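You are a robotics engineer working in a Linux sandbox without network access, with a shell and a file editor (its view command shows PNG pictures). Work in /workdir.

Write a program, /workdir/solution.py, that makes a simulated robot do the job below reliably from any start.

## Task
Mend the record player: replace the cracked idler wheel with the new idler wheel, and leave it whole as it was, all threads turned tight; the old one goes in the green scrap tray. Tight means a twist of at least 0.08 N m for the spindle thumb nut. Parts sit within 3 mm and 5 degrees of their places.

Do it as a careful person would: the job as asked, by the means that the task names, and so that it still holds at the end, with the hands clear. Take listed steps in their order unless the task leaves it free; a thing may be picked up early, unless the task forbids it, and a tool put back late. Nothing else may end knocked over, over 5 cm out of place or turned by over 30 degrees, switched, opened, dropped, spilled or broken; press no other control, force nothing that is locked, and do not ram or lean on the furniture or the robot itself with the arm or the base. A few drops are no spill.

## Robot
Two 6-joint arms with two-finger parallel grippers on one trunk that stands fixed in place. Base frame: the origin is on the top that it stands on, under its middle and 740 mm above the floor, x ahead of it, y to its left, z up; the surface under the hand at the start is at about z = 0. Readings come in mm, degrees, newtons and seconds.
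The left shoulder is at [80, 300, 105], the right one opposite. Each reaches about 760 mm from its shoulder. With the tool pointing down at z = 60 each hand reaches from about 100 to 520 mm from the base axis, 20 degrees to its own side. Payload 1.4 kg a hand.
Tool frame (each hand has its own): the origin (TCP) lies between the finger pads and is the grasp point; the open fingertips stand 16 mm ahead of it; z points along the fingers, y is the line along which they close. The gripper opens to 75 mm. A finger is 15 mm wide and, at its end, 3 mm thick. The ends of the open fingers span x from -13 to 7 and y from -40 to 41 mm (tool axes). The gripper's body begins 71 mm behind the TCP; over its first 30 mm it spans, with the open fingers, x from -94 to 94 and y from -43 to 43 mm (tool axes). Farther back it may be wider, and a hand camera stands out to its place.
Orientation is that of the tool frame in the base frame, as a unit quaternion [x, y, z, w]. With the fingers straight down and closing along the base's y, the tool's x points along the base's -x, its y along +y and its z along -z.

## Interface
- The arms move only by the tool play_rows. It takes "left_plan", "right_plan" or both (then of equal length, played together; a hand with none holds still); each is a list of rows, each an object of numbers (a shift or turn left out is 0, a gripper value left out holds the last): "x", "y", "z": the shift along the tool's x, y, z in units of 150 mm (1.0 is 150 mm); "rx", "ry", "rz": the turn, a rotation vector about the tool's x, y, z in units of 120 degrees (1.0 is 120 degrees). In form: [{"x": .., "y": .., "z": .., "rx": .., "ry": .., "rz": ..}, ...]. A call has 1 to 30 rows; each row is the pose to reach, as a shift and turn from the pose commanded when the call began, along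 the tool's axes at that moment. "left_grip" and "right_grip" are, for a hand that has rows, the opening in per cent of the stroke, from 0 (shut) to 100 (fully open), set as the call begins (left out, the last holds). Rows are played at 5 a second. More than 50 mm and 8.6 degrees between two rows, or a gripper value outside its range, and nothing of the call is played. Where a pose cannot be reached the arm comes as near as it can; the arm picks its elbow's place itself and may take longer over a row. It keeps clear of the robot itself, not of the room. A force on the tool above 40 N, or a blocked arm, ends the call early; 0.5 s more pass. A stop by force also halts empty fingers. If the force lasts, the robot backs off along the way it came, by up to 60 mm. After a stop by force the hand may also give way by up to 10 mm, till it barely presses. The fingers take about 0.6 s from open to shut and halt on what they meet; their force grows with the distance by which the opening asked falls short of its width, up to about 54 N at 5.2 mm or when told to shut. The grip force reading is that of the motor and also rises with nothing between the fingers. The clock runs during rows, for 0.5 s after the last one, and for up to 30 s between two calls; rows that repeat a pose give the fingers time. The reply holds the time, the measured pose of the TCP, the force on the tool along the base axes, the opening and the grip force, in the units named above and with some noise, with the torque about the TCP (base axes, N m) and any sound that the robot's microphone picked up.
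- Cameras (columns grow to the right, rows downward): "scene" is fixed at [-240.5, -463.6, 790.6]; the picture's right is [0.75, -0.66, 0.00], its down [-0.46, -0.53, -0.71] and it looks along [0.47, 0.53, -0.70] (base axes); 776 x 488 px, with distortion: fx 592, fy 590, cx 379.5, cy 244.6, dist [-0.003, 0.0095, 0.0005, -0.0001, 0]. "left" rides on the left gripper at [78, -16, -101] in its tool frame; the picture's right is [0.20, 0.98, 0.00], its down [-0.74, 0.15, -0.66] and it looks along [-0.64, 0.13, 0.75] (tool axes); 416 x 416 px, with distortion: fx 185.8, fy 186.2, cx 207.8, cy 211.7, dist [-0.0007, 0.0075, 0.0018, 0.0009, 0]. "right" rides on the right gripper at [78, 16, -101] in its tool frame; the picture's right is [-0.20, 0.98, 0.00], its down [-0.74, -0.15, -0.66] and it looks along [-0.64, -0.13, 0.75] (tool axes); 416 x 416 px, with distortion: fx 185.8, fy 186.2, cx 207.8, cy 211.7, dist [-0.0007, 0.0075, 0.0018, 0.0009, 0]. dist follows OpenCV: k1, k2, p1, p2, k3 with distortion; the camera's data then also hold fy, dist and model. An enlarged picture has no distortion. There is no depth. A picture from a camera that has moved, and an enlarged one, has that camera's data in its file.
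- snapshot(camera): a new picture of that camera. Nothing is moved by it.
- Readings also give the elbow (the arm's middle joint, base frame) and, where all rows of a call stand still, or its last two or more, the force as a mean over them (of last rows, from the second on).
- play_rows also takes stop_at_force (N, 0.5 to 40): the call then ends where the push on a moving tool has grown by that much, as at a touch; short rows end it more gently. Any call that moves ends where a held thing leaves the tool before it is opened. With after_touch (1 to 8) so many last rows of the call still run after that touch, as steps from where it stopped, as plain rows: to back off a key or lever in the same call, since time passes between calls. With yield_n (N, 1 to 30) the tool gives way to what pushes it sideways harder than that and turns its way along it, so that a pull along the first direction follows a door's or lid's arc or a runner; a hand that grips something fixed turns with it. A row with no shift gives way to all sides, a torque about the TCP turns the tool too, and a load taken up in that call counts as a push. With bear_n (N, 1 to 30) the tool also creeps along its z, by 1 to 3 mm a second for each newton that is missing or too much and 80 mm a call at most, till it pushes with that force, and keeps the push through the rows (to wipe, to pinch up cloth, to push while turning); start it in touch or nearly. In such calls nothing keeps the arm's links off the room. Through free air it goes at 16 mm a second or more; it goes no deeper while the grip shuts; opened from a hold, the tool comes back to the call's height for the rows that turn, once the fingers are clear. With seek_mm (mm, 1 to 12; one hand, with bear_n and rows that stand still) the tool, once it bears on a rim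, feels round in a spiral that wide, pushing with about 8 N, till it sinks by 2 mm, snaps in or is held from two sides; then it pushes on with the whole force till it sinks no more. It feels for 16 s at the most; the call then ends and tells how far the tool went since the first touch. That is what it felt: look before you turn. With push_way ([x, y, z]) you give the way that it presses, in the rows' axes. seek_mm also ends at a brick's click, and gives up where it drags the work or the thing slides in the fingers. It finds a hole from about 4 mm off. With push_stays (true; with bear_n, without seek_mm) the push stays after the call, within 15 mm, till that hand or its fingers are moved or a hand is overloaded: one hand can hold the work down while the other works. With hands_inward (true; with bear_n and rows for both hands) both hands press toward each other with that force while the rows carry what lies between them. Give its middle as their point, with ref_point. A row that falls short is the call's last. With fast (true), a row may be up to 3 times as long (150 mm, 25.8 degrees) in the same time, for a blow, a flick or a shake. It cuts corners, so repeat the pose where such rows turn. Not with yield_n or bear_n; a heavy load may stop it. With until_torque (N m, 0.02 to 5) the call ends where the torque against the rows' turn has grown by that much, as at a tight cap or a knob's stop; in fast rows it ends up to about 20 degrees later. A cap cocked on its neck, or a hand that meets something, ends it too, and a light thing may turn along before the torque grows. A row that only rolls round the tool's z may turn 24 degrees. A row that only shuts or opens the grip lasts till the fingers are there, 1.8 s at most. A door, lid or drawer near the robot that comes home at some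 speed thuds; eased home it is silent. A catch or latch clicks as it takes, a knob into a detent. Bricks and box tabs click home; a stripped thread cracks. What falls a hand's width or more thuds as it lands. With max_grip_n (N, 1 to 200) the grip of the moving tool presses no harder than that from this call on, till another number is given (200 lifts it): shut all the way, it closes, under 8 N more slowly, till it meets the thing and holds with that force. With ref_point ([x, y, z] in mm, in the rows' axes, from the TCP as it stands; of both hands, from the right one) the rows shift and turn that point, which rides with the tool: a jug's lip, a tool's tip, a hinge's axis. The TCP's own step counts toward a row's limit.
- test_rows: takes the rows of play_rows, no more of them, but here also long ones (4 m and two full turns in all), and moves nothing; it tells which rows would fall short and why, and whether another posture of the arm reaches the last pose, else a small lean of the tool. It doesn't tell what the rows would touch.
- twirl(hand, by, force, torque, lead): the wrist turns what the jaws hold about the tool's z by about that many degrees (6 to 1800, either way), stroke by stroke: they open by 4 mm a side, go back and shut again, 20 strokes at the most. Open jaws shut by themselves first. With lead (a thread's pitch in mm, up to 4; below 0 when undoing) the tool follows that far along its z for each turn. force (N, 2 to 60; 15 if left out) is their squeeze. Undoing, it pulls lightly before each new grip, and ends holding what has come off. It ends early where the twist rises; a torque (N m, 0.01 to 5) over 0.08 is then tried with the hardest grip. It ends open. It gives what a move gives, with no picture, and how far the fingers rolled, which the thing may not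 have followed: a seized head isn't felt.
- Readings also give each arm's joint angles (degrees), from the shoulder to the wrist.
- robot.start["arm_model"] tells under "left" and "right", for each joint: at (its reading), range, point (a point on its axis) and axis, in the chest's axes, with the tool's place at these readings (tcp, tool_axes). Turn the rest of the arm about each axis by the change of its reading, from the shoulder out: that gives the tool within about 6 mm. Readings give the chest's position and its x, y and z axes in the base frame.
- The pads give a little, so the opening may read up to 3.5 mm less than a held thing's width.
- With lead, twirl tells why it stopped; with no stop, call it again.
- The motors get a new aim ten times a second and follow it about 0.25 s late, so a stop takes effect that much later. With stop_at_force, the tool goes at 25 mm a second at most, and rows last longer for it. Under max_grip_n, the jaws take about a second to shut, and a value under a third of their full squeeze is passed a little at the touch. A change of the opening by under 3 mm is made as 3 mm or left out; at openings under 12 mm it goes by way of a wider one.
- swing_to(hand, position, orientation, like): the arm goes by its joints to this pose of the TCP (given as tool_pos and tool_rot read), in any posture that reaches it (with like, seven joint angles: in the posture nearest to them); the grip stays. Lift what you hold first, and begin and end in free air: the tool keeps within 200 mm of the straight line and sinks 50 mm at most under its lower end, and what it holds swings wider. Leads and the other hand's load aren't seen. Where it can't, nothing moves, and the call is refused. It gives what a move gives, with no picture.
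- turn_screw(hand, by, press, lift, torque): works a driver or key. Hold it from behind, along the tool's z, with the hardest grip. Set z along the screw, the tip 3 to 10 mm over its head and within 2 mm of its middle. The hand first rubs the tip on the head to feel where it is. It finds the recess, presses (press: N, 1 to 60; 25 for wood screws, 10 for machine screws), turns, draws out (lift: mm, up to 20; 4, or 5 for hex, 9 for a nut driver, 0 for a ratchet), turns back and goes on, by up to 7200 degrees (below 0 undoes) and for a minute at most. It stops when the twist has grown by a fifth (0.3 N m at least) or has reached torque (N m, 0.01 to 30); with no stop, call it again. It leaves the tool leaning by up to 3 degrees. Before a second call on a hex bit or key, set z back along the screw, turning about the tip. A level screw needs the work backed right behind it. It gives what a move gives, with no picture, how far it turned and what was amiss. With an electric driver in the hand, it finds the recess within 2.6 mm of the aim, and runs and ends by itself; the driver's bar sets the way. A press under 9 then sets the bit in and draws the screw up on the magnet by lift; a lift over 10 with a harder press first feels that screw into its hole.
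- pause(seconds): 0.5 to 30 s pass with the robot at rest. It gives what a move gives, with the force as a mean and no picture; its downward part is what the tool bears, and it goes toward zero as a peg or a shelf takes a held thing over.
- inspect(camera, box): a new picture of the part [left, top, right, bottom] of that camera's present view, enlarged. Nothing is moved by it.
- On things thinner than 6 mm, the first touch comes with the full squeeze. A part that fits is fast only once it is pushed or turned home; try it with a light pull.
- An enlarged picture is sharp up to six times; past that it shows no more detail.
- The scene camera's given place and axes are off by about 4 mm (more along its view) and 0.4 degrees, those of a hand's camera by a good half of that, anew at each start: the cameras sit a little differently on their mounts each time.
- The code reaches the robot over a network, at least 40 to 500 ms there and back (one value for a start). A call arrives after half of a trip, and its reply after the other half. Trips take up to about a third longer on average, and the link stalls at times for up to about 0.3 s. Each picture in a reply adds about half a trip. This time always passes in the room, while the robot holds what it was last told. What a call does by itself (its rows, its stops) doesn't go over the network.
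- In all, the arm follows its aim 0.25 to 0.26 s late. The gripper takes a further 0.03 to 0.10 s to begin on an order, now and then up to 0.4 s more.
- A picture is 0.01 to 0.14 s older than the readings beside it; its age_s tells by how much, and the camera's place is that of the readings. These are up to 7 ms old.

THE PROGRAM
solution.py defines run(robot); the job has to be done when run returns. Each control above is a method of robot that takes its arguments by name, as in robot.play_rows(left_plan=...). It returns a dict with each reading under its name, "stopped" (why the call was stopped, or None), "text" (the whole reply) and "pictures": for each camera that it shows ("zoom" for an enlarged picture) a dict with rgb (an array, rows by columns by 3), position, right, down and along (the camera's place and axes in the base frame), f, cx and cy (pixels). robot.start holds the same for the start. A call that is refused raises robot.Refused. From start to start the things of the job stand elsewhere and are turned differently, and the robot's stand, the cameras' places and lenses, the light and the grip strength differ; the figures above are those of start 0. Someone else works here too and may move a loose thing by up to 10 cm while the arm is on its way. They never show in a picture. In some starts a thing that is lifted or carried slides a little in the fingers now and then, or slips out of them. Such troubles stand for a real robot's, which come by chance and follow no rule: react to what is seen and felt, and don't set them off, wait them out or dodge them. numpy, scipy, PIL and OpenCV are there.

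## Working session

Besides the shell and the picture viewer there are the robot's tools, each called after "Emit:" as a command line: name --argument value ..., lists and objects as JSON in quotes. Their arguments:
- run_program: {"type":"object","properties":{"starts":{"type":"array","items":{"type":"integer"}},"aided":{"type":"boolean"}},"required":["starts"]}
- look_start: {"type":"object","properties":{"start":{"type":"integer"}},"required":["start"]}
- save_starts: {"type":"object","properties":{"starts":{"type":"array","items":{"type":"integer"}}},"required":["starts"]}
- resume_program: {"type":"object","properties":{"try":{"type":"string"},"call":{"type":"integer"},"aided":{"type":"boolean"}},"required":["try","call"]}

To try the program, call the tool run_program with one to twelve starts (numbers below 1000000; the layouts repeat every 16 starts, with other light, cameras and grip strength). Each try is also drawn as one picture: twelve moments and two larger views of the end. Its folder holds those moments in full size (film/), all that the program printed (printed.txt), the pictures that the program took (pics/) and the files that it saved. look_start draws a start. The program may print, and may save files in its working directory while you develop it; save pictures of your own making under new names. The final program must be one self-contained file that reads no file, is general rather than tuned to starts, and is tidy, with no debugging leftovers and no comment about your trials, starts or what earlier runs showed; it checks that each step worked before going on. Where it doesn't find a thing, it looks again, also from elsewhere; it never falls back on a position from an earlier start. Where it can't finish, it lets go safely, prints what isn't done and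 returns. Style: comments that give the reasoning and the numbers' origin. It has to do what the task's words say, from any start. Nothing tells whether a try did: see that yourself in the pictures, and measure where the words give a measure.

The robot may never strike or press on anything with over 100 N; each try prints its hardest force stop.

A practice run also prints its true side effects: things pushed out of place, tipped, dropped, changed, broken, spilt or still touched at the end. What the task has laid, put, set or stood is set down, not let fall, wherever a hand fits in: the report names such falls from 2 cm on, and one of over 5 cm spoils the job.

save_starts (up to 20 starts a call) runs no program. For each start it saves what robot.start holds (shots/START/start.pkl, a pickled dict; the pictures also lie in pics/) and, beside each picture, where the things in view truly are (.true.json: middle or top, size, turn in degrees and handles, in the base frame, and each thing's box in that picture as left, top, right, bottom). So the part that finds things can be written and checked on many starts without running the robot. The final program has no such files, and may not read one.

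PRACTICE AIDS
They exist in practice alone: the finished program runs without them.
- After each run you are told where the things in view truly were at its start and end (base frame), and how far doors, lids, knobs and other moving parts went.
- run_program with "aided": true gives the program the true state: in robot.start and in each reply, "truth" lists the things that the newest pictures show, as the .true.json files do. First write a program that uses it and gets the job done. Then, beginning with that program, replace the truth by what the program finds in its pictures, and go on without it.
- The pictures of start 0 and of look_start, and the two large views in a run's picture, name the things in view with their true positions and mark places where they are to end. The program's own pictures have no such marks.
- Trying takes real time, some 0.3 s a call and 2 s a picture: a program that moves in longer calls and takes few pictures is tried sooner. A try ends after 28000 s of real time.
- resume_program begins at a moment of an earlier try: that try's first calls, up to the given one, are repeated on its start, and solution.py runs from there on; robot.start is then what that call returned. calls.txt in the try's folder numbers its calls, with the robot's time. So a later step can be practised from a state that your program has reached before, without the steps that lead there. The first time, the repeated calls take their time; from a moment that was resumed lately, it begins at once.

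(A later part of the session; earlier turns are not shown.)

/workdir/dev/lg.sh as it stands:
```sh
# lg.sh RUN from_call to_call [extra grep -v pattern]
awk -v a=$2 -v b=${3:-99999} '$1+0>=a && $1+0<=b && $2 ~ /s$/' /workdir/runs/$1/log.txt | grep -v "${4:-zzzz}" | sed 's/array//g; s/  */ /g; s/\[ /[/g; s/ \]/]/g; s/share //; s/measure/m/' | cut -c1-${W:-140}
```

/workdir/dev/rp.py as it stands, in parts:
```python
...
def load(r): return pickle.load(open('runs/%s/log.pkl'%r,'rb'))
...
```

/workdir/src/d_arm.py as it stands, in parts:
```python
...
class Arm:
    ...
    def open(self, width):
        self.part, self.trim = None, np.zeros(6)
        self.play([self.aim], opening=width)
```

Emit:
run_program --starts '[0,2,9,1,3,5,6,7]' --aided true

```text
start 0: the program ran to its end; ended at 723 s after 497 calls; force stops 0; side effects: none; picture: runs/019_start0/film.png
truly, at the start (base frame, mm): portable record player middle [259.0, 67.0, 56.0], turned -96.0 degrees; new idler wheel middle [135.0, -215.0, 5.0], turned -92.0 degrees; turntable platter middle [266.0, 98.0, 82.0], turned -96.0 degrees; spindle thumb nut middle [266.0, 98.0, 108.0], turned -96.0 degrees; scrap top [263.0, -175.0, 4.0], turned -90.0 degrees; tent card middle [428.0, -400.0, 25.0], turned -90.0 degrees; green scrap tray middle [263.0, -175.0, 11.0], turned -90.0 degrees; finished oil lamp middle [448.0, -520.0, 111.0], turned -120.0 degrees; shade ring middle [208.0, -390.0, 5.0], turned -70.0 degrees; leaflet middle [521.0, 51.0, 133.0], turned -92.0 degrees
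truly, at the end (base frame, mm): portable record player middle [259.0, 67.0, 56.0], turned -96.0 degrees; turntable platter middle [266.0, 98.0, 82.0], turned -102.0 degrees; spindle thumb nut middle [266.0, 98.0, 108.0], turned -71.0 degrees; cracked idler wheel middle [259.0, -178.0, 9.0], turned -151.0 degrees; scrap top [263.0, -175.0, 4.0], turned -90.0 degrees; green scrap tray middle [263.0, -175.0, 11.0], turned -90.0 degrees; shade ring middle [208.0, -390.0, 5.0], turned -70.0 degrees; tent card middle [428.0, -400.0, 25.0], turned -90.0 degrees; leaflet middle [521.0, 51.0, 133.0], turned -92.0 degrees; finished oil lamp middle [448.0, -520.0, 111.0], turned -120.0 degrees
The record player is mended.

start 2: the program ran to its end; ended at 529 s after 511 calls; force stops 0; side effects: none; picture: runs/019_start2/film.png
truly, at the start (base frame, mm): portable record player middle [250.0, 95.0, 56.0], turned -82.0 degrees; new idler wheel middle [61.0, -89.0, 5.0], turned -78.0 degrees; turntable platter middle [249.0, 128.0, 82.0], turned -82.0 degrees; spindle thumb nut middle [249.0, 128.0, 108.0], turned -82.0 degrees; scrap top [263.0, -175.0, 4.0], turned -90.0 degrees; tent card middle [428.0, -400.0, 25.0], turned -90.0 degrees; green scrap tray middle [263.0, -175.0, 11.0], turned -90.0 degrees; finished oil lamp middle [448.0, -520.0, 111.0], turned -120.0 degrees; shade ring middle [208.0, -390.0, 5.0], turned -70.0 degrees; leaflet middle [506.0, 64.0, 133.0], turned -85.0 degrees; china lamp font middle [178.0, -580.0, 48.0], turned -90.0 degrees; lamp burner middle [81.0, -446.0, 20.0], turned 50.0 degrees
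truly, at the end (base frame, mm): portable record player middle [250.0, 95.0, 56.0], turned -82.0 degrees; new idler wheel middle [-17.0, -118.0, 5.0], turned -94.0 degrees; turntable platter middle [243.0, 326.0, 20.0], turned -31.0 degrees; idler clip middle [204.0, 159.0, 63.0], turned -120.0 degrees; spindle thumb nut middle [342.0, 270.0, 6.0], turned -24.0 degrees; cracked idler wheel middle [254.0, -178.0, 9.0], turned -147.0 degrees; scrap top [263.0, -175.0, 4.0], turned -90.0 degrees; green scrap tray middle [263.0, -175.0, 11.0], turned -90.0 degrees; leaflet middle [506.0, 64.0, 133.0], turned -85.0 degrees; shade ring middle [208.0, -390.0, 5.0], turned -70.0 degrees
Stopped, since the new wheel is not to be found.  Not done: fit the new wheel; fit the idler clip; fit the platter; screw the thumb nut tight; take the hands clear.
The right hand is not clear yet: row 1 steps farther than a row can; nothing moved.
The right hand is not clear yet: row 1 steps farther than a row can; nothing moved.
The right hand is not clear yet: row 1 steps farther than a row can; nothing moved.

start 9: the program ran to its end; ended at 716 s after 437 calls; force stops 0; side effects: none; picture: runs/019_start9/film.png
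truly, at the start (base frame, mm): portable record player middle [230.0, 65.0, 56.0], turned -59.0 degrees; new idler wheel middle [142.0, -203.0, 5.0], turned -107.0 degrees; turntable platter middle [217.0, 95.0, 82.0], turned -59.0 degrees; spindle thumb nut middle [217.0, 95.0, 108.0], turned -59.0 degrees; scrap top [263.0, -175.0, 4.0], turned -90.0 degrees; tent card middle [428.0, -400.0, 25.0], turned -90.0 degrees; green scrap tray middle [263.0, -175.0, 11.0], turned -90.0 degrees; finished oil lamp middle [448.0, -520.0, 111.0], turned -120.0 degrees; leaflet middle [522.0, 83.0, 133.0], turned -91.0 degrees; shade ring middle [208.0, -390.0, 5.0], turned -70.0 degrees
truly, at the end (base frame, mm): portable record player middle [230.0, 65.0, 56.0], turned -59.0 degrees; turntable platter middle [217.0, 95.0, 82.0], turned -60.0 degrees; spindle thumb nut middle [217.0, 95.0, 108.0], turned -37.0 degrees; cracked idler wheel middle [255.0, -179.0, 9.0], turned -145.0 degrees; scrap top [263.0, -175.0, 4.0], turned -90.0 degrees; shade ring middle [208.0, -390.0, 5.0], turned -70.0 degrees; green scrap tray middle [263.0, -175.0, 11.0], turned -90.0 degrees; tent card middle [428.0, -400.0, 25.0], turned -90.0 degrees; finished oil lamp middle [448.0, -520.0, 111.0], turned -120.0 degrees; china lamp font middle [178.0, -580.0, 48.0], turned -90.0 degrees; leaflet middle [522.0, 83.0, 133.0], turned -91.0 degrees
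The record player is mended.

start 1: the program ran to its end; ended at 569 s after 466 calls; force stops 0; side effects: none; picture: runs/019_start1/film.png
truly, at the start (base frame, mm): portable record player middle [224.0, 50.0, 56.0], turned -60.0 degrees; new idler wheel middle [36.0, -159.0, 5.0], turned -87.0 degrees; turntable platter middle [211.0, 80.0, 82.0], turned -60.0 degrees; spindle thumb nut middle [211.0, 80.0, 108.0], turned -60.0 degrees; scrap top [263.0, -175.0, 4.0], turned -90.0 degrees; tent card middle [428.0, -400.0, 25.0], turned -90.0 degrees; green scrap tray middle [263.0, -175.0, 11.0], turned -90.0 degrees; finished oil lamp middle [448.0, -520.0, 111.0], turned -120.0 degrees; shade ring middle [208.0, -390.0, 5.0], turned -70.0 degrees; leaflet middle [514.0, -49.0, 133.0], turned -84.0 degrees; china lamp font middle [178.0, -580.0, 48.0], turned -90.0 degrees; lamp burner middle [81.0, -446.0, 20.0], turned 50.0 degrees
truly, at the end (base frame, mm): portable record player middle [224.0, 50.0, 56.0], turned -60.0 degrees; turntable platter middle [212.0, 81.0, 82.0], turned -67.0 degrees; spindle thumb nut middle [211.0, 80.0, 108.0], turned -22.0 degrees; cracked idler wheel middle [259.0, -177.0, 9.0], turned -145.0 degrees; scrap top [263.0, -175.0, 4.0], turned -90.0 degrees; shade ring middle [208.0, -390.0, 5.0], turned -70.0 degrees; green scrap tray middle [263.0, -175.0, 11.0], turned -90.0 degrees; tent card middle [428.0, -400.0, 25.0], turned -90.0 degrees; lamp burner middle [81.0, -446.0, 20.0], turned 50.0 degrees; finished oil lamp middle [448.0, -520.0, 111.0], turned -120.0 degrees; china lamp font middle [178.0, -580.0, 48.0], turned -90.0 degrees; leaflet middle [514.0, -49.0, 133.0], turned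 -84.0 degrees
The record player is mended.

start 3: the program ran to its end; ended at 638 s after 483 calls; force stops 0; side effects: none; picture: runs/019_start3/film.png
truly, at the start (base frame, mm): portable record player middle [197.0, 85.0, 56.0], turned -102.0 degrees; new idler wheel middle [139.0, -185.0, 5.0], turned -51.0 degrees; turntable platter middle [208.0, 116.0, 82.0], turned -102.0 degrees; spindle thumb nut middle [208.0, 116.0, 108.0], turned -102.0 degrees; scrap top [263.0, -175.0, 4.0], turned -90.0 degrees; green scrap tray middle [263.0, -175.0, 11.0], turned -90.0 degrees; shade ring middle [208.0, -390.0, 5.0], turned -70.0 degrees; tent card middle [428.0, -400.0, 25.0], turned -90.0 degrees; finished oil lamp middle [448.0, -520.0, 111.0], turned -120.0 degrees; lamp burner middle [81.0, -446.0, 20.0], turned 50.0 degrees; leaflet middle [455.0, -35.0, 133.0], turned -96.0 degrees; china lamp font middle [178.0, -580.0, 48.0], turned -90.0 degrees
truly, at the end (base frame, mm): portable record player middle [197.0, 85.0, 56.0], turned -102.0 degrees; turntable platter middle [208.0, 116.0, 82.0], turned -106.0 degrees; spindle thumb nut middle [208.0, 116.0, 108.0], turned -95.0 degrees; cracked idler wheel middle [258.0, -181.0, 9.0], turned -147.0 degrees; scrap top [263.0, -178.0, 4.0], turned -90.0 degrees; shade ring middle [208.0, -390.0, 5.0], turned -70.0 degrees; green scrap tray middle [263.0, -178.0, 11.0], turned -90.0 degrees; tent card middle [428.0, -400.0, 25.0], turned -90.0 degrees; lamp burner middle [81.0, -446.0, 20.0], turned 50.0 degrees; finished oil lamp middle [448.0, -520.0, 111.0], turned -120.0 degrees; china lamp font middle [178.0, -580.0, 48.0], turned -90.0 degrees; leaflet middle [455.0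, -35.0, 133.0], turned -96.0 degrees
The record player is mended.

start 5: the program ran to its end; ended at 753 s after 556 calls; force stops 0; side effects: none; picture: runs/019_start5/film.png
truly, at the start (base frame, mm): portable record player middle [269.0, 64.0, 56.0], turned -94.0 degrees; new idler wheel middle [143.0, -203.0, 5.0], turned -115.0 degrees; turntable platter middle [275.0, 95.0, 82.0], turned -94.0 degrees; spindle thumb nut middle [275.0, 95.0, 108.0], turned -94.0 degrees; scrap top [263.0, -175.0, 4.0], turned -90.0 degrees; tent card middle [428.0, -400.0, 25.0], turned -90.0 degrees; green scrap tray middle [263.0, -175.0, 11.0], turned -90.0 degrees; finished oil lamp middle [448.0, -520.0, 111.0], turned -120.0 degrees; shade ring middle [208.0, -390.0, 5.0], turned -70.0 degrees; leaflet middle [506.0, -46.0, 133.0], turned -86.0 degrees; china lamp font middle [178.0, -580.0, 48.0], turned -90.0 degrees; lamp burner middle [81.0, -446.0, 20.0], turned 50.0 degrees
truly, at the end (base frame, mm): portable record player middle [269.0, 64.0, 56.0], turned -94.0 degrees; turntable platter middle [275.0, 96.0, 82.0], turned -93.0 degrees; spindle thumb nut middle [275.0, 95.0, 108.0], turned -44.0 degrees; cracked idler wheel middle [262.0, -178.0, 9.0], turned -146.0 degrees; scrap top [264.0, -178.0, 4.0], turned -90.0 degrees; shade ring middle [208.0, -390.0, 5.0], turned -70.0 degrees; green scrap tray middle [264.0, -178.0, 11.0], turned -90.0 degrees; tent card middle [428.0, -400.0, 25.0], turned -90.0 degrees; lamp burner middle [81.0, -446.0, 20.0], turned 50.0 degrees; finished oil lamp middle [448.0, -520.0, 111.0], turned -120.0 degrees; china lamp font middle [178.0, -580.0, 48.0], turned -90.0 degrees; leaflet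 middle [506.0, -46.0, 133.0], turned -86.0 degrees
The record player is mended.

start 6: the program ran to its end; ended at 394 s after 309 calls; force stops 0; side effects: none; picture: runs/019_start6/film.png
truly, at the start (base frame, mm): portable record player middle [270.0, 41.0, 56.0], turned -77.0 degrees; new idler wheel middle [157.0, -227.0, 5.0], turned -75.0 degrees; turntable platter middle [267.0, 73.0, 82.0], turned -77.0 degrees; spindle thumb nut middle [267.0, 73.0, 108.0], turned -77.0 degrees; scrap top [263.0, -175.0, 4.0], turned -90.0 degrees; tent card middle [428.0, -400.0, 25.0], turned -90.0 degrees; green scrap tray middle [263.0, -175.0, 11.0], turned -90.0 degrees; finished oil lamp middle [448.0, -520.0, 111.0], turned -120.0 degrees; shade ring middle [208.0, -390.0, 5.0], turned -70.0 degrees; leaflet middle [517.0, 42.0, 133.0], turned -90.0 degrees; china lamp font middle [178.0, -580.0, 48.0], turned -90.0 degrees; lamp burner middle [81.0, -446.0, 20.0], turned 50.0 degrees
truly, at the end (base frame, mm): portable record player middle [270.0, 41.0, 56.0], turned -77.0 degrees; turntable platter middle [267.0, 74.0, 82.0], turned -78.0 degrees; spindle thumb nut middle [390.0, 159.0, 6.0], turned -22.0 degrees; cracked idler wheel middle [256.0, -177.0, 9.0], turned -146.0 degrees; scrap top [263.0, -175.0, 4.0], turned -90.0 degrees; shade ring middle [208.0, -390.0, 5.0], turned -70.0 degrees; green scrap tray middle [263.0, -175.0, 11.0], turned -90.0 degrees; tent card middle [428.0, -400.0, 25.0], turned -90.0 degrees; lamp burner middle [81.0, -446.0, 20.0], turned 50.0 degrees; finished oil lamp middle [448.0, -520.0, 111.0], turned -120.0 degrees; china lamp font middle [178.0, -580.0, 48.0], turned -90.0 degrees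; leaflet middle [517.0, 42.0, 133.0], turned -90.0 degrees
Stopped, since the thumb nut is out of reach.  Not done: screw the thumb nut tight; take the hands clear.

start 7: the program ran to its end; ended at 1079 s after 1010 calls; force stops 0; side effects: none; picture: runs/019_start7/film.png
truly, at the start (base frame, mm): portable record player middle [248.0, 51.0, 56.0], turned -76.0 degrees; new idler wheel middle [70.0, -85.0, 5.0], turned -66.0 degrees; turntable platter middle [245.0, 83.0, 82.0], turned -76.0 degrees; spindle thumb nut middle [245.0, 83.0, 108.0], turned -76.0 degrees; scrap top [263.0, -175.0, 4.0], turned -90.0 degrees; tent card middle [428.0, -400.0, 25.0], turned -90.0 degrees; green scrap tray middle [263.0, -175.0, 11.0], turned -90.0 degrees; finished oil lamp middle [448.0, -520.0, 111.0], turned -120.0 degrees; leaflet middle [522.0, -99.0, 133.0], turned -94.0 degrees; shade ring middle [208.0, -390.0, 5.0], turned -70.0 degrees; china lamp font middle [178.0, -580.0, 48.0], turned -90.0 degrees; lamp burner middle [81.0, -446.0, 20.0], turned 50.0 degrees
truly, at the end (base frame, mm): portable record player middle [249.0, 51.0, 56.0], turned -76.0 degrees; new idler wheel middle [167.0, -148.0, 5.0], turned -178.0 degrees; turntable platter middle [247.0, 321.0, 20.0], turned -20.0 degrees; idler clip middle [197.0, 109.0, 63.0], turned -115.0 degrees; cracked idler wheel middle [257.0, -177.0, 9.0], turned -140.0 degrees; scrap top [263.0, -175.0, 4.0], turned -90.0 degrees; green scrap tray middle [263.0, -175.0, 11.0], turned -90.0 degrees; shade ring middle [208.0, -390.0, 5.0], turned -70.0 degrees; tent card middle [428.0, -400.0, 25.0], turned -90.0 degrees; lamp burner middle [81.0, -446.0, 20.0], turned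 50.0 degrees; finished oil lamp middle [448.0, -520.0, 111.0], turned -120.0 degrees; leaflet middle [522.0, -99.0, 133.0], turned -94.0 degrees; china lamp font middle [178.0, -580.0, 48.0], turned -90.0 degrees
Stopped, since the new wheel does not go on.  Not done: fit the new wheel; fit the idler clip; fit the platter; screw the thumb nut tight; take the hands clear.
```

```bash
cd /workdir; for s in 0 9 1 3 5 2 6 7; do echo "== $s"; grep -h "SETBACK\|^[0-9]* [0-9]*s !!" runs/019_start$s/log.txt | grep -v "heard: snap\|heard: pop" | cut -c1-170 | head -14; done; W=170 sh dev/lg.sh 019_start0 325 999 'player \|turn\| m thumb\|hold\|shut\|!!'
```

```text
== 0
428 608s !! play_rows ['stopped in row 27 (left hand): the held thing left the tool; the commanded pose is now the measured one']
435 626s !! play_rows ['stopped in row 30 (left hand): the torque grew by the amount asked; the commanded pose is now the measured one']
442 637s !! play_rows ['stopped in row 8 (left hand): the torque grew by the amount asked; the commanded pose is now the measured one']
459 659s !! play_rows ['stopped in row 9 (left hand): the torque grew by the amount asked; the commanded pose is now the measured one']
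467 674s !! play_rows ['stopped in row 1 (left hand): the held thing left the tool; the commanded pose is now the measured one']
473 682s !! play_rows ['stopped in row 9 (left hand): the torque grew by the amount asked; the commanded pose is now the measured one']
494 719s !! play_rows ['stopped in row 16 (left hand): the held thing left the tool; the commanded pose is now the measured one']
== 9
424 696s !! play_rows ['stopped in row 7 (left hand): the torque grew by the amount asked; the commanded pose is now the measured one']
431 706s !! play_rows ['stopped in row 7 (left hand): the torque grew by the amount asked; the commanded pose is now the measured one']
== 1
265 315s SETBACK the fingers did not close on the idler clip
453 554s !! play_rows ['stopped in row 4 (left hand): the torque grew by the amount asked; the commanded pose is now the measured one']
460 562s !! play_rows ['stopped in row 4 (left hand): the torque grew by the amount asked; the commanded pose is now the measured one']
== 3
442 569s !! play_rows ['stopped in row 5 (left hand): the held thing left the tool; the commanded pose is now the measured one']
449 583s !! play_rows ['stopped in row 23 (left hand): the held thing left the tool; the commanded pose is now the measured one']
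456 595s !! play_rows ['stopped in row 15 (left hand): the held thing left the tool; the commanded pose is now the measured one']
463 608s !! play_rows ['stopped in row 13 (left hand): the held thing left the tool; the commanded pose is now the measured one']
470 622s !! play_rows ['stopped in row 21 (left hand): the held thing left the tool; the commanded pose is now the measured one']
477 631s !! play_rows ['stopped in row 4 (left hand): the torque grew by the amount asked; the commanded pose is now the measured one']
== 5
144 225s !! play_rows ['stopped in row 7 (left hand): the held thing left the tool; the commanded pose is now the measured one']
144 225s SETBACK the platter slipped out of the fingers
543 736s !! play_rows ['stopped in row 25 (left hand): the torque grew by the amount asked; the commanded pose is now the measured one']
550 745s !! play_rows ['stopped in row 4 (left hand): the torque grew by the amount asked; the commanded pose is now the measured one']
== 2
191 306s SETBACK the new wheel is not where it was
205 322s !! play_rows ['the right forearm leant on something, up to 11 N']
207 324s !! play_rows ["right hand out of reach, approached as far as the arm can: row 4 (row 4: the arm would meet the robot's body; short by 4.0 mm and 0.0 degrees)", '
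209 326s !! play_rows ["right hand out of reach, approached as far as the arm can: row 3 (row 3: the arm would meet the robot's body; short by 3.0 mm and 1.0 degrees)", '
211 328s !! play_rows ["right hand out of reach, approached as far as the arm can: row 4 (row 4: the arm would meet the robot's body; short by 3.0 mm and 1.0 degrees)", '
212 329s !! swing_to ['the right forearm leant on something, up to 13 N']
212 329s SETBACK the arm's own body is in its way
213 331s !! play_rows ['the right forearm leant on something, up to 8 N']
214 332s !! play_rows ['the right forearm leant on something, up to 10 N']
215 334s !! play_rows ['the right forearm leant on something, up to 10 N']
222 339s !! play_rows ['the right forearm leant on something, up to 16 N']
229 345s !! play_rows ['the right forearm leant on something, up to 10 N']
231 347s !! play_rows ['the right forearm leant on something, up to 7 N']
233 349s !! play_rows ["right hand out of reach, approached as far as the arm can: row 3 (row 3: the arm would meet the robot's body; short by 4.0 mm and 0.0 degrees)", '
== 6
298 378s SETBACK the thumb nut is not where it was
== 7
212 302s !! play_rows ["right hand out of reach, approached as far as the arm can: row 2 (row 2: the arm would meet the robot's body; short by 6.0 mm and 0.0 degrees)"]
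214 304s !! play_rows ["right hand out of reach, approached as far as the arm can: row 3 (row 3: the arm would meet the robot's body; short by 5.0 mm and 0.0 degrees)"]
216 306s !! play_rows ["right hand out of reach, approached as far as the arm can: row 3 (row 3: the arm would meet the robot's body; short by 4.0 mm and 0.0 degrees)"]
220 311s SETBACK the fingers did not close on the new wheel
241 334s SETBACK the fingers did not close on the new wheel
254 348s !! play_rows ["right hand out of reach, approached as far as the arm can: row 4 (row 4: the arm would meet the robot's body; short by 4.0 mm and 0.0 degrees)"]
256 350s !! play_rows ["right hand out of reach, approached as far as the arm can: row 4 (row 4: the arm would meet the robot's body; short by 4.0 mm and 1.0 degrees)"]
262 358s SETBACK the fingers did not close on the new wheel
271 367s !! play_rows ['right hand out of reach, approached as far as the arm can: row 1 (row 1: joint 4 at its end (1 is at the shoulder); short by 19.0 mm and 5.0 degre
273 368s !! play_rows ['right hand out of reach, approached as far as the arm can: row 1 (row 1: joint 4 at its end (1 is at the shoulder); short by 39.0 mm and 7.0 degre
275 370s !! play_rows ['right hand out of reach, approached as far as the arm can: row 1 (row 1: joint 4 at its end (1 is at the shoulder); short by 43.0 mm and 7.0 degre
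278 372s !! play_rows ['right hand out of reach, approached as far as the arm can: row 1 (row 1: joint 4 at its end (1 is at the shoulder); short by 25.0 mm and 3.0 degre
281 375s !! play_rows ['right hand out of reach, approached as far as the arm can: row 1 (row 1: joint 4 at its end (1 is at the shoulder); short by 28.0 mm and 4.0 degre
284 378s !! play_rows ['right hand out of reach, approached as far as the arm can: row 1 (row 1: joint 4 at its end (1 is at the shoulder); short by 33.0 mm and 6.0 degre
325 427s m thumb nut 0.84 [1.55 -0.76 0.34 0.13 0.3 0.]
327 428s m thumb nut 0.93 [0.32 -1.79 -0.06 0.08 0.34 0.]
329 430s m thumb nut 0.92 [-0.26 -0.03 -0.05 0.03 0.27 -0.]
329 430s reach [-0.54 1.31 0.32 0.05 0.15 -0.08]
331 433s m thumb nut 0.87 [1.35 -1.1 0.27 -0.07 0.17 -0.]
332 435s lifted 14.7 of 15.0
335 438s m spindle 0.73 [0.72 0.1 0. 0. 0. 0.]
335 438s spindle [-0.21 0.7]
337 438s m thumb nut 0.83 [-0.15 0.04 0.01 0.07 0.43 -0.]
340 442s m thumb nut 0.84 [0.04 -0.08 0.05 -0.08 -0.07 0.]
340 442s align [-0.14 0.05 0.59 0.25 0.14 0.16]
343 445s m thumb nut 0.85 [-0.06 -0.02 -0.36 -0.24 0.52 -0.]
343 445s entered 2.1 [0.16 0.32 0.44 -0.49]
344 447s === CHECKPOINT nut entered
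345 451s stroke None roll -96 [-0.06, -0.11, 0.06] [1.6, -1.5, 1.0] 24.1
350 457s m thumb nut 0.97 [0.02 -0.13 -0.65 -0.01 0.03 0.]
350 457s at nut z 109.25 [1.44 0.35 -0.88 -0.25 -0.19 0.35]
352 463s stroke None roll -96 [-0.17, -0.13, 0.05] [0.8, -2.1, 3.5] 22.7
357 469s m thumb nut 0.98 [0.09 -0. -0.82 -0.01 0.04 0.]
357 469s at nut z 108.42 [-0. -0.94 0.49 -0.09 -0.18 -0.16]
359 475s stroke None roll -96 [-0.08, -0.09, 0.04] [0.4, -1.3, 3.1] 22.5
364 480s m thumb nut 0.86 [0.11 0.07 -0.56 -0.01 0.04 0.]
364 480s at nut z 107.86 [-0.96 0.48 -0.43 0.04 -0.04 -0.07]
366 487s stroke None roll -97 [-0.04, -0.04, 0.03] [1.4, -1.2, 1.3] 23.9
371 492s m thumb nut 0.91 [-0.03 -0.15 -0.22 -0. 0.02 0.]
371 492s at nut z 107.65 [-0.2 1.17 1.07 0.03 -0.12 0.19]
373 499s stroke None roll -97 [-0.05, -0.1, 0.0] [1.1, -1.0, 1.5] 22.9
378 505s m thumb nut 0.89 [0.06 0.01 -0.83 -0.01 0.03 0.]
378 505s at nut z 106.82 [-0.53 -0.51 -0.02 -0.12 0.07 -0.39]
380 511s stroke None roll -96 [0.02, -0.05, 0.07] [2.0, -1.3, 2.2] 23.7
385 516s m thumb nut 0.85 [-0.02 -0.15 -0.1 -0. 0.02 0.]
385 516s at nut z 106.72 [0.44 1.11 -1.33 -0.03 -0. 0.23]
387 522s stroke None roll -96 [-0.07, -0.1, 0.07] [1.8, -0.9, 2.7] 23.7
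392 528s m thumb nut 0.85 [0.01 -0.1 -0.83 -0. 0.02 0.]
392 528s at nut z 105.88 [0.16 0.29 -0.08 0.01 -0.03 -0.19]
394 534s stroke None roll -96 [-0.1, -0.12, 0.05] [1.4, -1.6, 1.7] 22.7
399 539s m thumb nut 0.81 [-0.32 -0.15 -0.37 0.01 0.02 0.]
399 539s at nut z 105.52 [1.73 -0.62 -0.38 0.18 0.02 0.29]
402 553s stroke None roll -99 [-0.08, -0.08, 0.04] [0.2, -0.7, 1.5] 23.7
407 558s m thumb nut 0.81 [-0.12 -0.26 -0.44 0.01 0.01 0.]
407 558s at nut z 105.07 [-1.25 -1.67 -0.73 -0.08 -0.09 -0.2]
410 561s m thumb nut 0.84 [-0.05 -0.03 -0.33 0. 0.03 0.]
410 561s at nut z 104.75 [-0.71 -0.52 0.8 -0.03 -0.05 -0.2]
413 573s stroke None roll -98 [-0.18, -0.15, 0.1] [0.8, -1.3, 2.8] 22.5
418 578s m thumb nut 0.85 [-0.08 -0.19 -0.39 0. 0.02 0.]
418 578s at nut z 104.36 [0.62 0.8 -0.88 0.03 -0.09 0.34]
421 590s stroke None roll -99 [-0.02, -0.06, 0.16] [1.8, -1.0, 3.3] 22.5
426 596s m thumb nut 0.85 [-0.11 -0.17 -0.51 0.01 0.01 0.]
426 596s at nut z 103.85 [-1.79 -0.85 -0.15 -0.09 0.06 0.25]
428 608s stroke stopped in row 27 (left hand): the held thing left the tool; the commanded pose is now the md one roll -48 [-0.03, -0.01, -0.03] [-0.6, 0.1, -0.2] 0.0
433 613s m thumb nut 0.84 [0.29 -0.12 0.07 0.01 0.02 0.]
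433 613s at nut z 103.92 [-0.39 -1.77 -2.37 -0.14 -0.24 -0.22]
435 626s stroke stopped in row 30 (left hand): the torque grew by the amount asked; the commanded pose is now the md one roll -60 [0.06, 0.15, 0.03] [-0.2, -0.5, 0.7] 22.
440 631s m thumb nut 0.90 [0.29 -0.04 -0.08 0. 0.02 0.]
440 631s at nut z 103.84 [1.35 0.31 0.26 0.21 -0.03 -1.59]
442 637s stroke stopped in row 8 (left hand): the torque grew by the amount asked; the commanded pose is now the md one roll 75 [-0.09, -0.07, -0.03] [2.8, -1.5, 2.7] 22.
447 640s m thumb nut 0.86 [0.08 -0.25 0.64 0. 0.01 0.]
447 640s === CHECKPOINT 10
454 650s m thumb nut 0.85 [0.26 -0.23 -0.35 -0. 0.01 -0.]
454 650s at nut z 104.13 [4.06 -0.2 1.83 0.16 0.14 -0.89]
457 653s m thumb nut 0.89 [0.36 -0.02 -0.39 0. 0.02 0.]
457 653s at nut z 103.74 [-1.35 -0.33 0.25 0.08 0.2 -0.87]
459 659s TEST 25 0.3 stopped in row 9 (left hand): the torque grew by the amount asked; the commanded pose is now the md one roll 74 [-0.09, -0.03, -0.01] 
464 663s m thumb nut 0.89 [0.27 -0.1 0.17 0. 0.02 0.]
464 663s at nut z 103.91 [0.71 1.28 0.03 0.09 -0.15 0.32]
466 673s TEST 25 0.5 None roll 11 [-0.01, 0.01, 0.09] 
471 677s m thumb nut 0.89 [0.36 0.02 -0.19 0. 0.03 0.]
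471 677s at nut z 103.72 [-1.1 -0.01 -0.97 -0.2 -0.08 1.]
473 682s TEST 60 0.5 stopped in row 9 (left hand): the torque grew by the amount asked; the commanded pose is now the md one roll 76 [-0.22, -0.06, 0.03] 
478 686s m thumb nut 0.91 [0.34 -0.1 0.14 0. 0.02 0.]
478 686s at nut z 103.86 [0.84 -0.16 -1.55 0.12 0. -0.13]
480 695s TEST 60 0.8 None roll 13 [-0.08, 0.04, 0.43] 
485 700s m thumb nut 0.89 [0.31 -0.03 -0.05 0. 0.03 0.]
485 700s at nut z 103.82 [0.32 -0.35 -1.28 0.16 0.29 -0.08]
487 709s TEST 60 1.2 None roll 14 [0.02, -0.03, 0.42] 
492 713s m thumb nut 0.84 [0.34 0. -0.09 0. 0.02 0.]
492 713s at nut z 103.73 [-0.16 -1.32 1.53 -0.09 -0.02 0.13]
494 719s TEST 60 2 stopped in row 16 (left hand): the held thing left the tool; the commanded pose is now the md one roll 40 [-0.02, -0.02, -0.04] 
```

```bash
cd /workdir && cat > dev/t17.py <<'E'
import pickle,sys
for r in sys.argv[1:]:
    L=pickle.load(open('/workdir/runs/%s/log.pkl'%r,'rb')); out=[]; last=None
    for i,(n,k,o) in enumerate(L['calls']):
        t=[t for t in o.get('truth',[]) or [] if 'thumb nut' in t['name']]
        if 'until_torque' in k: out.append('[%d %s]'%(i,(o['stopped'] or '-').split(': ')[-1][4:10]))
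        if t and n=='inspect' and t[0]['yaw']!=last and t[0]['centre'][2]>100: last=t[0]['yaw']; out.append('%d:%.0f/%.0f'%(i,last,t[0]['centre'][2]))
    print(r,*out[:3],'...',*out[-22:])
print([t for t in L['calls'][-1][2]['truth'] if 'nut' in t['name']])
E
python3 dev/t17.py 019_start0 019_start3 019_start9 019_start1 019_start5; ls runs/019_start3; tail -5 runs/019_start3/printed.txt
```

```text
019_start0 3:-96/108 34:78/109 40:-84/109 ... 398:152/110 [401 ] [402 ] 406:-45/109 [412 ] [413 ] 417:106/109 [420 ] [421 ] 425:-75/108 [428 held t] 432:-77/108 [435 torque] [442 torque] [459 torque] [466 ] 470:-76/108 [473 torque] 477:-77/108 [480 ] [487 ] [494 held t]
019_start3 3:-102/108 34:98/109 40:-64/109 ... 400:-33/111 [403 ] 407:142/111 [410 ] 414:-54/110 [417 ] [418 ] 422:100/110 [425 ] [426 ] 430:-98/109 [433 ] [434 ] 438:54/109 [441 ] [442 held t] 446:-95/108 [449 held t] [456 held t] [463 held t] [470 held t] [477 torque]
019_start9 3:-59/108 34:140/109 40:-21/109 ... 362:99/113 [365 ] 369:-97/112 [372 ] 376:61/112 [379 ] 383:-133/111 [386 ] 390:27/110 [393 ] 397:-169/110 [400 ] [401 ] 405:-7/109 [408 ] [409 ] 413:151/109 [416 ] [417 ] 421:-37/108 [424 torque] [431 torque]
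019_start1 3:-60/108 34:139/109 40:-27/109 ... 385:100/113 [388 ] 392:-89/112 [395 ] 399:76/112 [402 ] 406:-123/111 [409 ] 413:44/110 [416 ] 420:-152/110 [429 ] [430 ] 434:2/109 [437 ] [438 ] 442:166/109 [445 ] [446 ] 450:-22/108 [453 torque] [460 torque]
019_start5 3:-94/108 43:106/109 49:-56/109 ... 486:-117/112 [489 ] 493:52/112 [496 ] 500:-147/111 [503 ] [504 ] 508:15/110 [511 ] [512 ] 516:176/110 [519 ] [520 ] 524:-26/109 [527 ] [528 ] 532:138/109 [535 ] [536 ] 540:-44/108 [543 torque] [550 torque]
[{'name': 'spindle thumb nut', 'centre': [275.0, 95.0, 108.0], 'size': [25.0, 25.0, 11.0], 'yaw': -44.0, 'tilt': 0, 'foot_top_z': [103.0, 114.0]}]
calls.txt
film
film.png
log.pkl
log.txt
pics
printed.txt
solution.py
The record player is mended.
```

View /workdir/runs/019_start3/film.png

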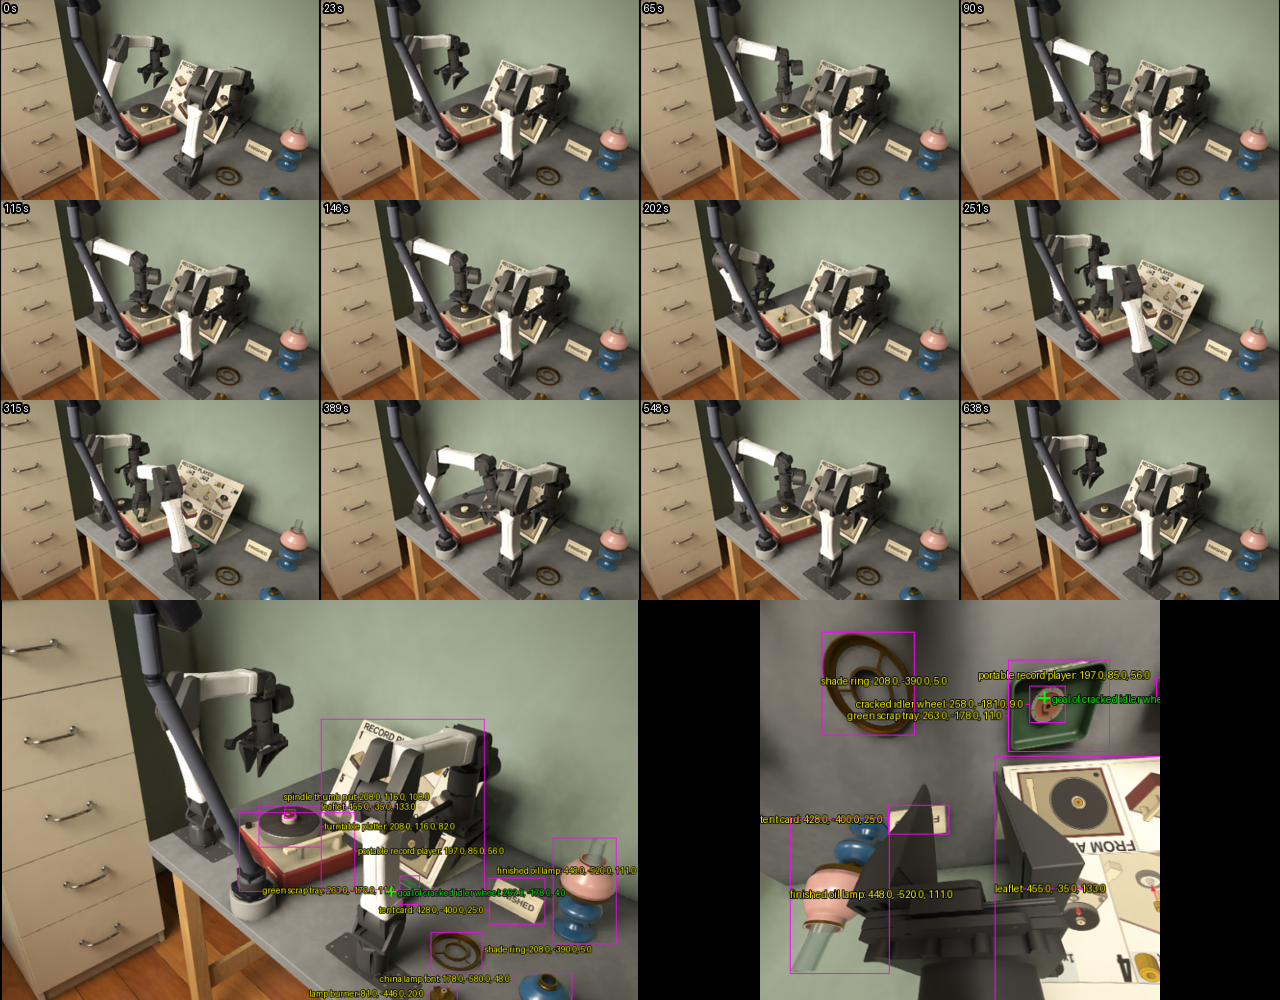

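```bash
cd /workdir && W=175 sh dev/lg.sh 019_start3 436 999 'player \|turn\| m thumb\|hold\|!!' | sed 's/; the commanded pose is now the md one//'; echo; W=150 sh dev/lg.sh 019_start6 285 999 'player \|hold'; echo; W=150 sh dev/lg.sh 019_start7 198 266 'player \|hold'
```

```text
439 554s m thumb nut 0.80 [-0.26 0. -0.65 -0.01 0.01 -0.]
439 554s at nut z 104.12 [-0.1 -0.12 0.46 0.07 0.07 -0.07]
440 557s shut thumb nut 23.9
442 569s stroke stopped in row 5 (left hand): the held thing left the tool roll -97 [0.02, -0.02, 0.03] [-0.4, -0.1, 0.5] 0.0
447 575s m thumb nut 0.83 [-0.15 0.22 -0.45 -0.01 0.01 -0.]
447 575s at nut z 103.67 [-0.52 -1.25 -1.24 -0.3 0.14 0.24]
448 577s shut thumb nut 23.6
449 583s stroke stopped in row 23 (left hand): the held thing left the tool roll -23 [-0.01, 0.01, 0.01] [-0.1, 0.6, 0.4] 0.0
454 588s m thumb nut 0.84 [-0.21 0.31 0. -0.02 0.02 -0.]
454 588s at nut z 103.67 [0.95 -0.52 -0.49 -0.18 -0.15 0.37]
455 591s shut thumb nut 23.6
456 595s stroke stopped in row 15 (left hand): the held thing left the tool roll 18 [-0.02, -0.06, 0.05] [-0.4, 1.3, -1.4] 0.0
461 599s m thumb nut 0.85 [-0.16 0.26 -0.02 -0.02 0.02 -0.]
461 599s at nut z 103.65 [-1.11 -0.06 0.19 0.27 0.12 -0.45]
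462 602s shut thumb nut 23.6
463 608s stroke stopped in row 13 (left hand): the held thing left the tool roll 28 [0.01, 0.02, 0.01] [0.3, -0.6, -0.3] 0.0
468 612s m thumb nut 0.86 [-0.16 0.31 -0.07 -0.02 0.02 -0.]
468 612s at nut z 103.58 [1.85 0.33 -0.8 0.1 -0.41 0.02]
469 614s shut thumb nut 23.7
470 622s stroke stopped in row 21 (left hand): the held thing left the tool roll -15 [0.0, -0.02, 0.0] [0.7, -0.1, 0.7] 0.0
475 627s m thumb nut 0.85 [-0.17 0.24 0.13 -0.02 0.02 -0.]
475 627s at nut z 103.71 [0.95 0.05 -0.14 -0.13 -0.04 0.05]
476 629s shut thumb nut 23.7
477 631s stroke stopped in row 4 (left hand): the torque grew by the amount asked roll 95 [-0.06, -0.03, -0.15] [3.3, -1.8, 2.0] 24.0
482 634s m thumb nut 0.88 [-0.1 0.22 -0.21 -0.02 0.04 0.]
482 634s === CHECKPOINT 10

285 362s m platter 0.88 [0.03 -0.01 0.02 -0.03 -0.03 -0.]
285 362s entered 11.0 [0.53 -0.55 -0.23 -0.06]
286 366s press 7.0 behind 7.8 load z 62.8 None [2.6, -2.8, 5.5]
291 369s m platter 0.92 [-0.23 0.23 0.13 -0.47 0.25 0.]
291 369s seated 1.0 
291 369s === CHECKPOINT 9
292 369s turn 0.0 room 12.0
294 373s find thumb nut [339.41 230.16 0.] [(([333., 230., 0.]), 1.0), (([498., 185., 0.]), 1.0), (([324., 173., 0.]), 0.8)]
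295 373s m thumb nut 0.73 [3.44 2.81 0.11 -0.03 0.07 -0.]
296 373s turn 70.0 room 10.8
298 378s m thumb nut 0.00 [0. -0. 0. 0. -0. -0.]
298 378s SETBACK the thumb nut is not where it was
302 383s turn 0.0 room 12.0
304 387s find thumb nut [336.86 232.97 0.] [(([373., 155., 0.]), 1.0), (([496., 179., 0.]), 0.99), (([328., 170., 0.]), 0.75)]
305 387s m thumb nut 0.93 [3.54 3.2 -1.31 0.21 0.33 0.]

198 287s m cracked wheel 1.00 [0.32 -0.15 -0.5 -0.12 0.81 -0.]
198 287s === CHECKPOINT 6
199 287s scene new wheel [(([72., -85., 0.]), 0.85), (([105., -342., 0.]), 0.54), (([205., -382., 0.]), 0.46)]
200 287s turn 0.0 room 12.0
202 294s find new wheel [72.5 -85. 0.] [(([70., -86., 0.]), 0.96), (([10., 6., 0.]), 0.41), (([-43., 38., 0.]), 0.4)]
203 294s m new wheel 0.99 [-0.93 -1.73 1.62 -0.23 -0.05 -0.]
207 294s turn 30.0 room 11.5
209 299s m new wheel 1.00 [-0.73 0.65 1.63 -0.42 -0.2 -0.]
211 301s m new wheel 1.00 [0.22 0.52 0.39 0.03 -0.1 -0.]
212 302s !! play_rows ["right hand out of reach, approached as far as the arm can: row 2 (row 2: the arm would meet the robot's body; short by 6.0 mm 
213 302s m new wheel 1.00 [0.06 0.24 -0.03 0.06 -0.06 0.]
213 302s reach [-0.3 0.02 -11.06 0.17 -0.03 0.1]
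214 304s !! play_rows ["right hand out of reach, approached as far as the arm can: row 3 (row 3: the arm would meet the robot's body; short by 5.0 mm 
215 304s m new wheel 1.00 [0.08 -0.18 -0.05 -0.03 -0.01 -0.]
215 304s reach [-0.24 0.22 -10.86 0.21 -0.04 0.1]
216 306s !! play_rows ["right hand out of reach, approached as far as the arm can: row 3 (row 3: the arm would meet the robot's body; short by 4.0 mm 
217 306s m new wheel 1.00 [-0.26 0.64 0.55 0.1 0.02 0.]
217 306s reach [-0.29 1.55 -9.96 0.46 0.07 -0.03]
219 308s m new wheel 1.00 [0.29 -0.72 -0.55 -0.08 0.05 -0.]
219 308s reach [-0.12 6.15 -9.05 1.75 0.05 0.03]
220 311s shut new wheel 0.0
220 311s SETBACK the fingers did not close on the new wheel
223 314s turn 0.0 room 12.0
225 317s find new wheel [68.25 -87.07 0.] [(([71., -89., 0.]), 0.96), (([-38., 30., 0.]), 0.49), (([221., -203., 4.]), 0.32)]
226 317s m new wheel 0.99 [-1.26 -2.1 3.21 -0.67 0.07 -0.]
228 317s turn -20.0 room 11.7
230 321s m new wheel 1.00 [-0.74 3.08 3.04 -1.1 0.4 0.]
232 323s m new wheel 1.00 [-0.97 0.66 0.33 -0.15 0.29 0.]
234 326s m new wheel 1.00 [0.01 -0.21 0.16 -0.02 0.05 -0.]
234 326s reach [-0.01 6.19 -7.42 1.99 0.02 -0.06]
236 328s m new wheel 1.00 [-0.19 0.16 -0.08 -0. 0.05 -0.]
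236 328s reach [0.63 6.6 -7.17 2.1 -0.23 -0.03]
238 329s m new wheel 1.00 [0.75 0.16 0.16 0.05 -0.14 0.]
238 329s reach [0.68 7.38 -6.36 2.45 -0.17 -0.]
240 331s m new wheel 1.00 [-0.11 0.11 0.15 0.04 -0.05 0.]
240 331s reach [0.31 6.6 -7.18 2.07 -0.11 0.]
241 334s shut new wheel 0.0
241 334s SETBACK the fingers did not close on the new wheel
244 337s turn 0.0 room 12.0
246 339s find new wheel [68.74 -86.72 0.] [(([69., -88., 0.]), 0.97), (([-42., 32., 0.]), 0.44), (([9., 5., 0.]), 0.35)]
247 339s m new wheel 0.99 [-1.6 -1.94 3.46 -0.64 0.14 0.]
249 339s turn 20.0 room 11.7
251 344s m new wheel 1.00 [1.66 2.59 3.06 -1.01 0.17 0.]
253 346s m new wheel 1.00 [0.12 0.3 0.17 -0.21 0.06 -0.]
254 348s !! play_rows ["right hand out of reach, approached as far as the arm can: row 4 (row 4: the arm would meet the robot's body; short by 4.0 mm 
255 348s m new wheel 1.00 [0.38 0.11 0.04 -0.01 -0.11 -0.]
255 348s reach [1.07 6.95 -17.16 2.71 -0.22 0.24]
256 350s !! play_rows ["right hand out of reach, approached as far as the arm can: row 4 (row 4: the arm would meet the robot's body; short by 4.0 mm 
257 350s m new wheel 1.00 [0.11 -0.21 0.11 -0. -0.02 -0.]
257 350s reach [0.36 9.73 -18.12 3.63 -0.02 0.21]
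259 352s m new wheel 1.00 [-1.1 0.08 0.04 0.02 0.12 0.]
259 352s reach [0.13 8.34 -18.46 3.43 -0.03 -0.03]
261 355s m new wheel 1.00 [0.34 0.14 0.12 0.01 -0.02 -0.]
261 355s reach [1.38 8.53 -18.27 3.57 -0.43 0.02]
262 358s shut new wheel 0.0
262 358s SETBACK the fingers did not close on the new wheel
265 361s turn 0.0 room 12.0
```

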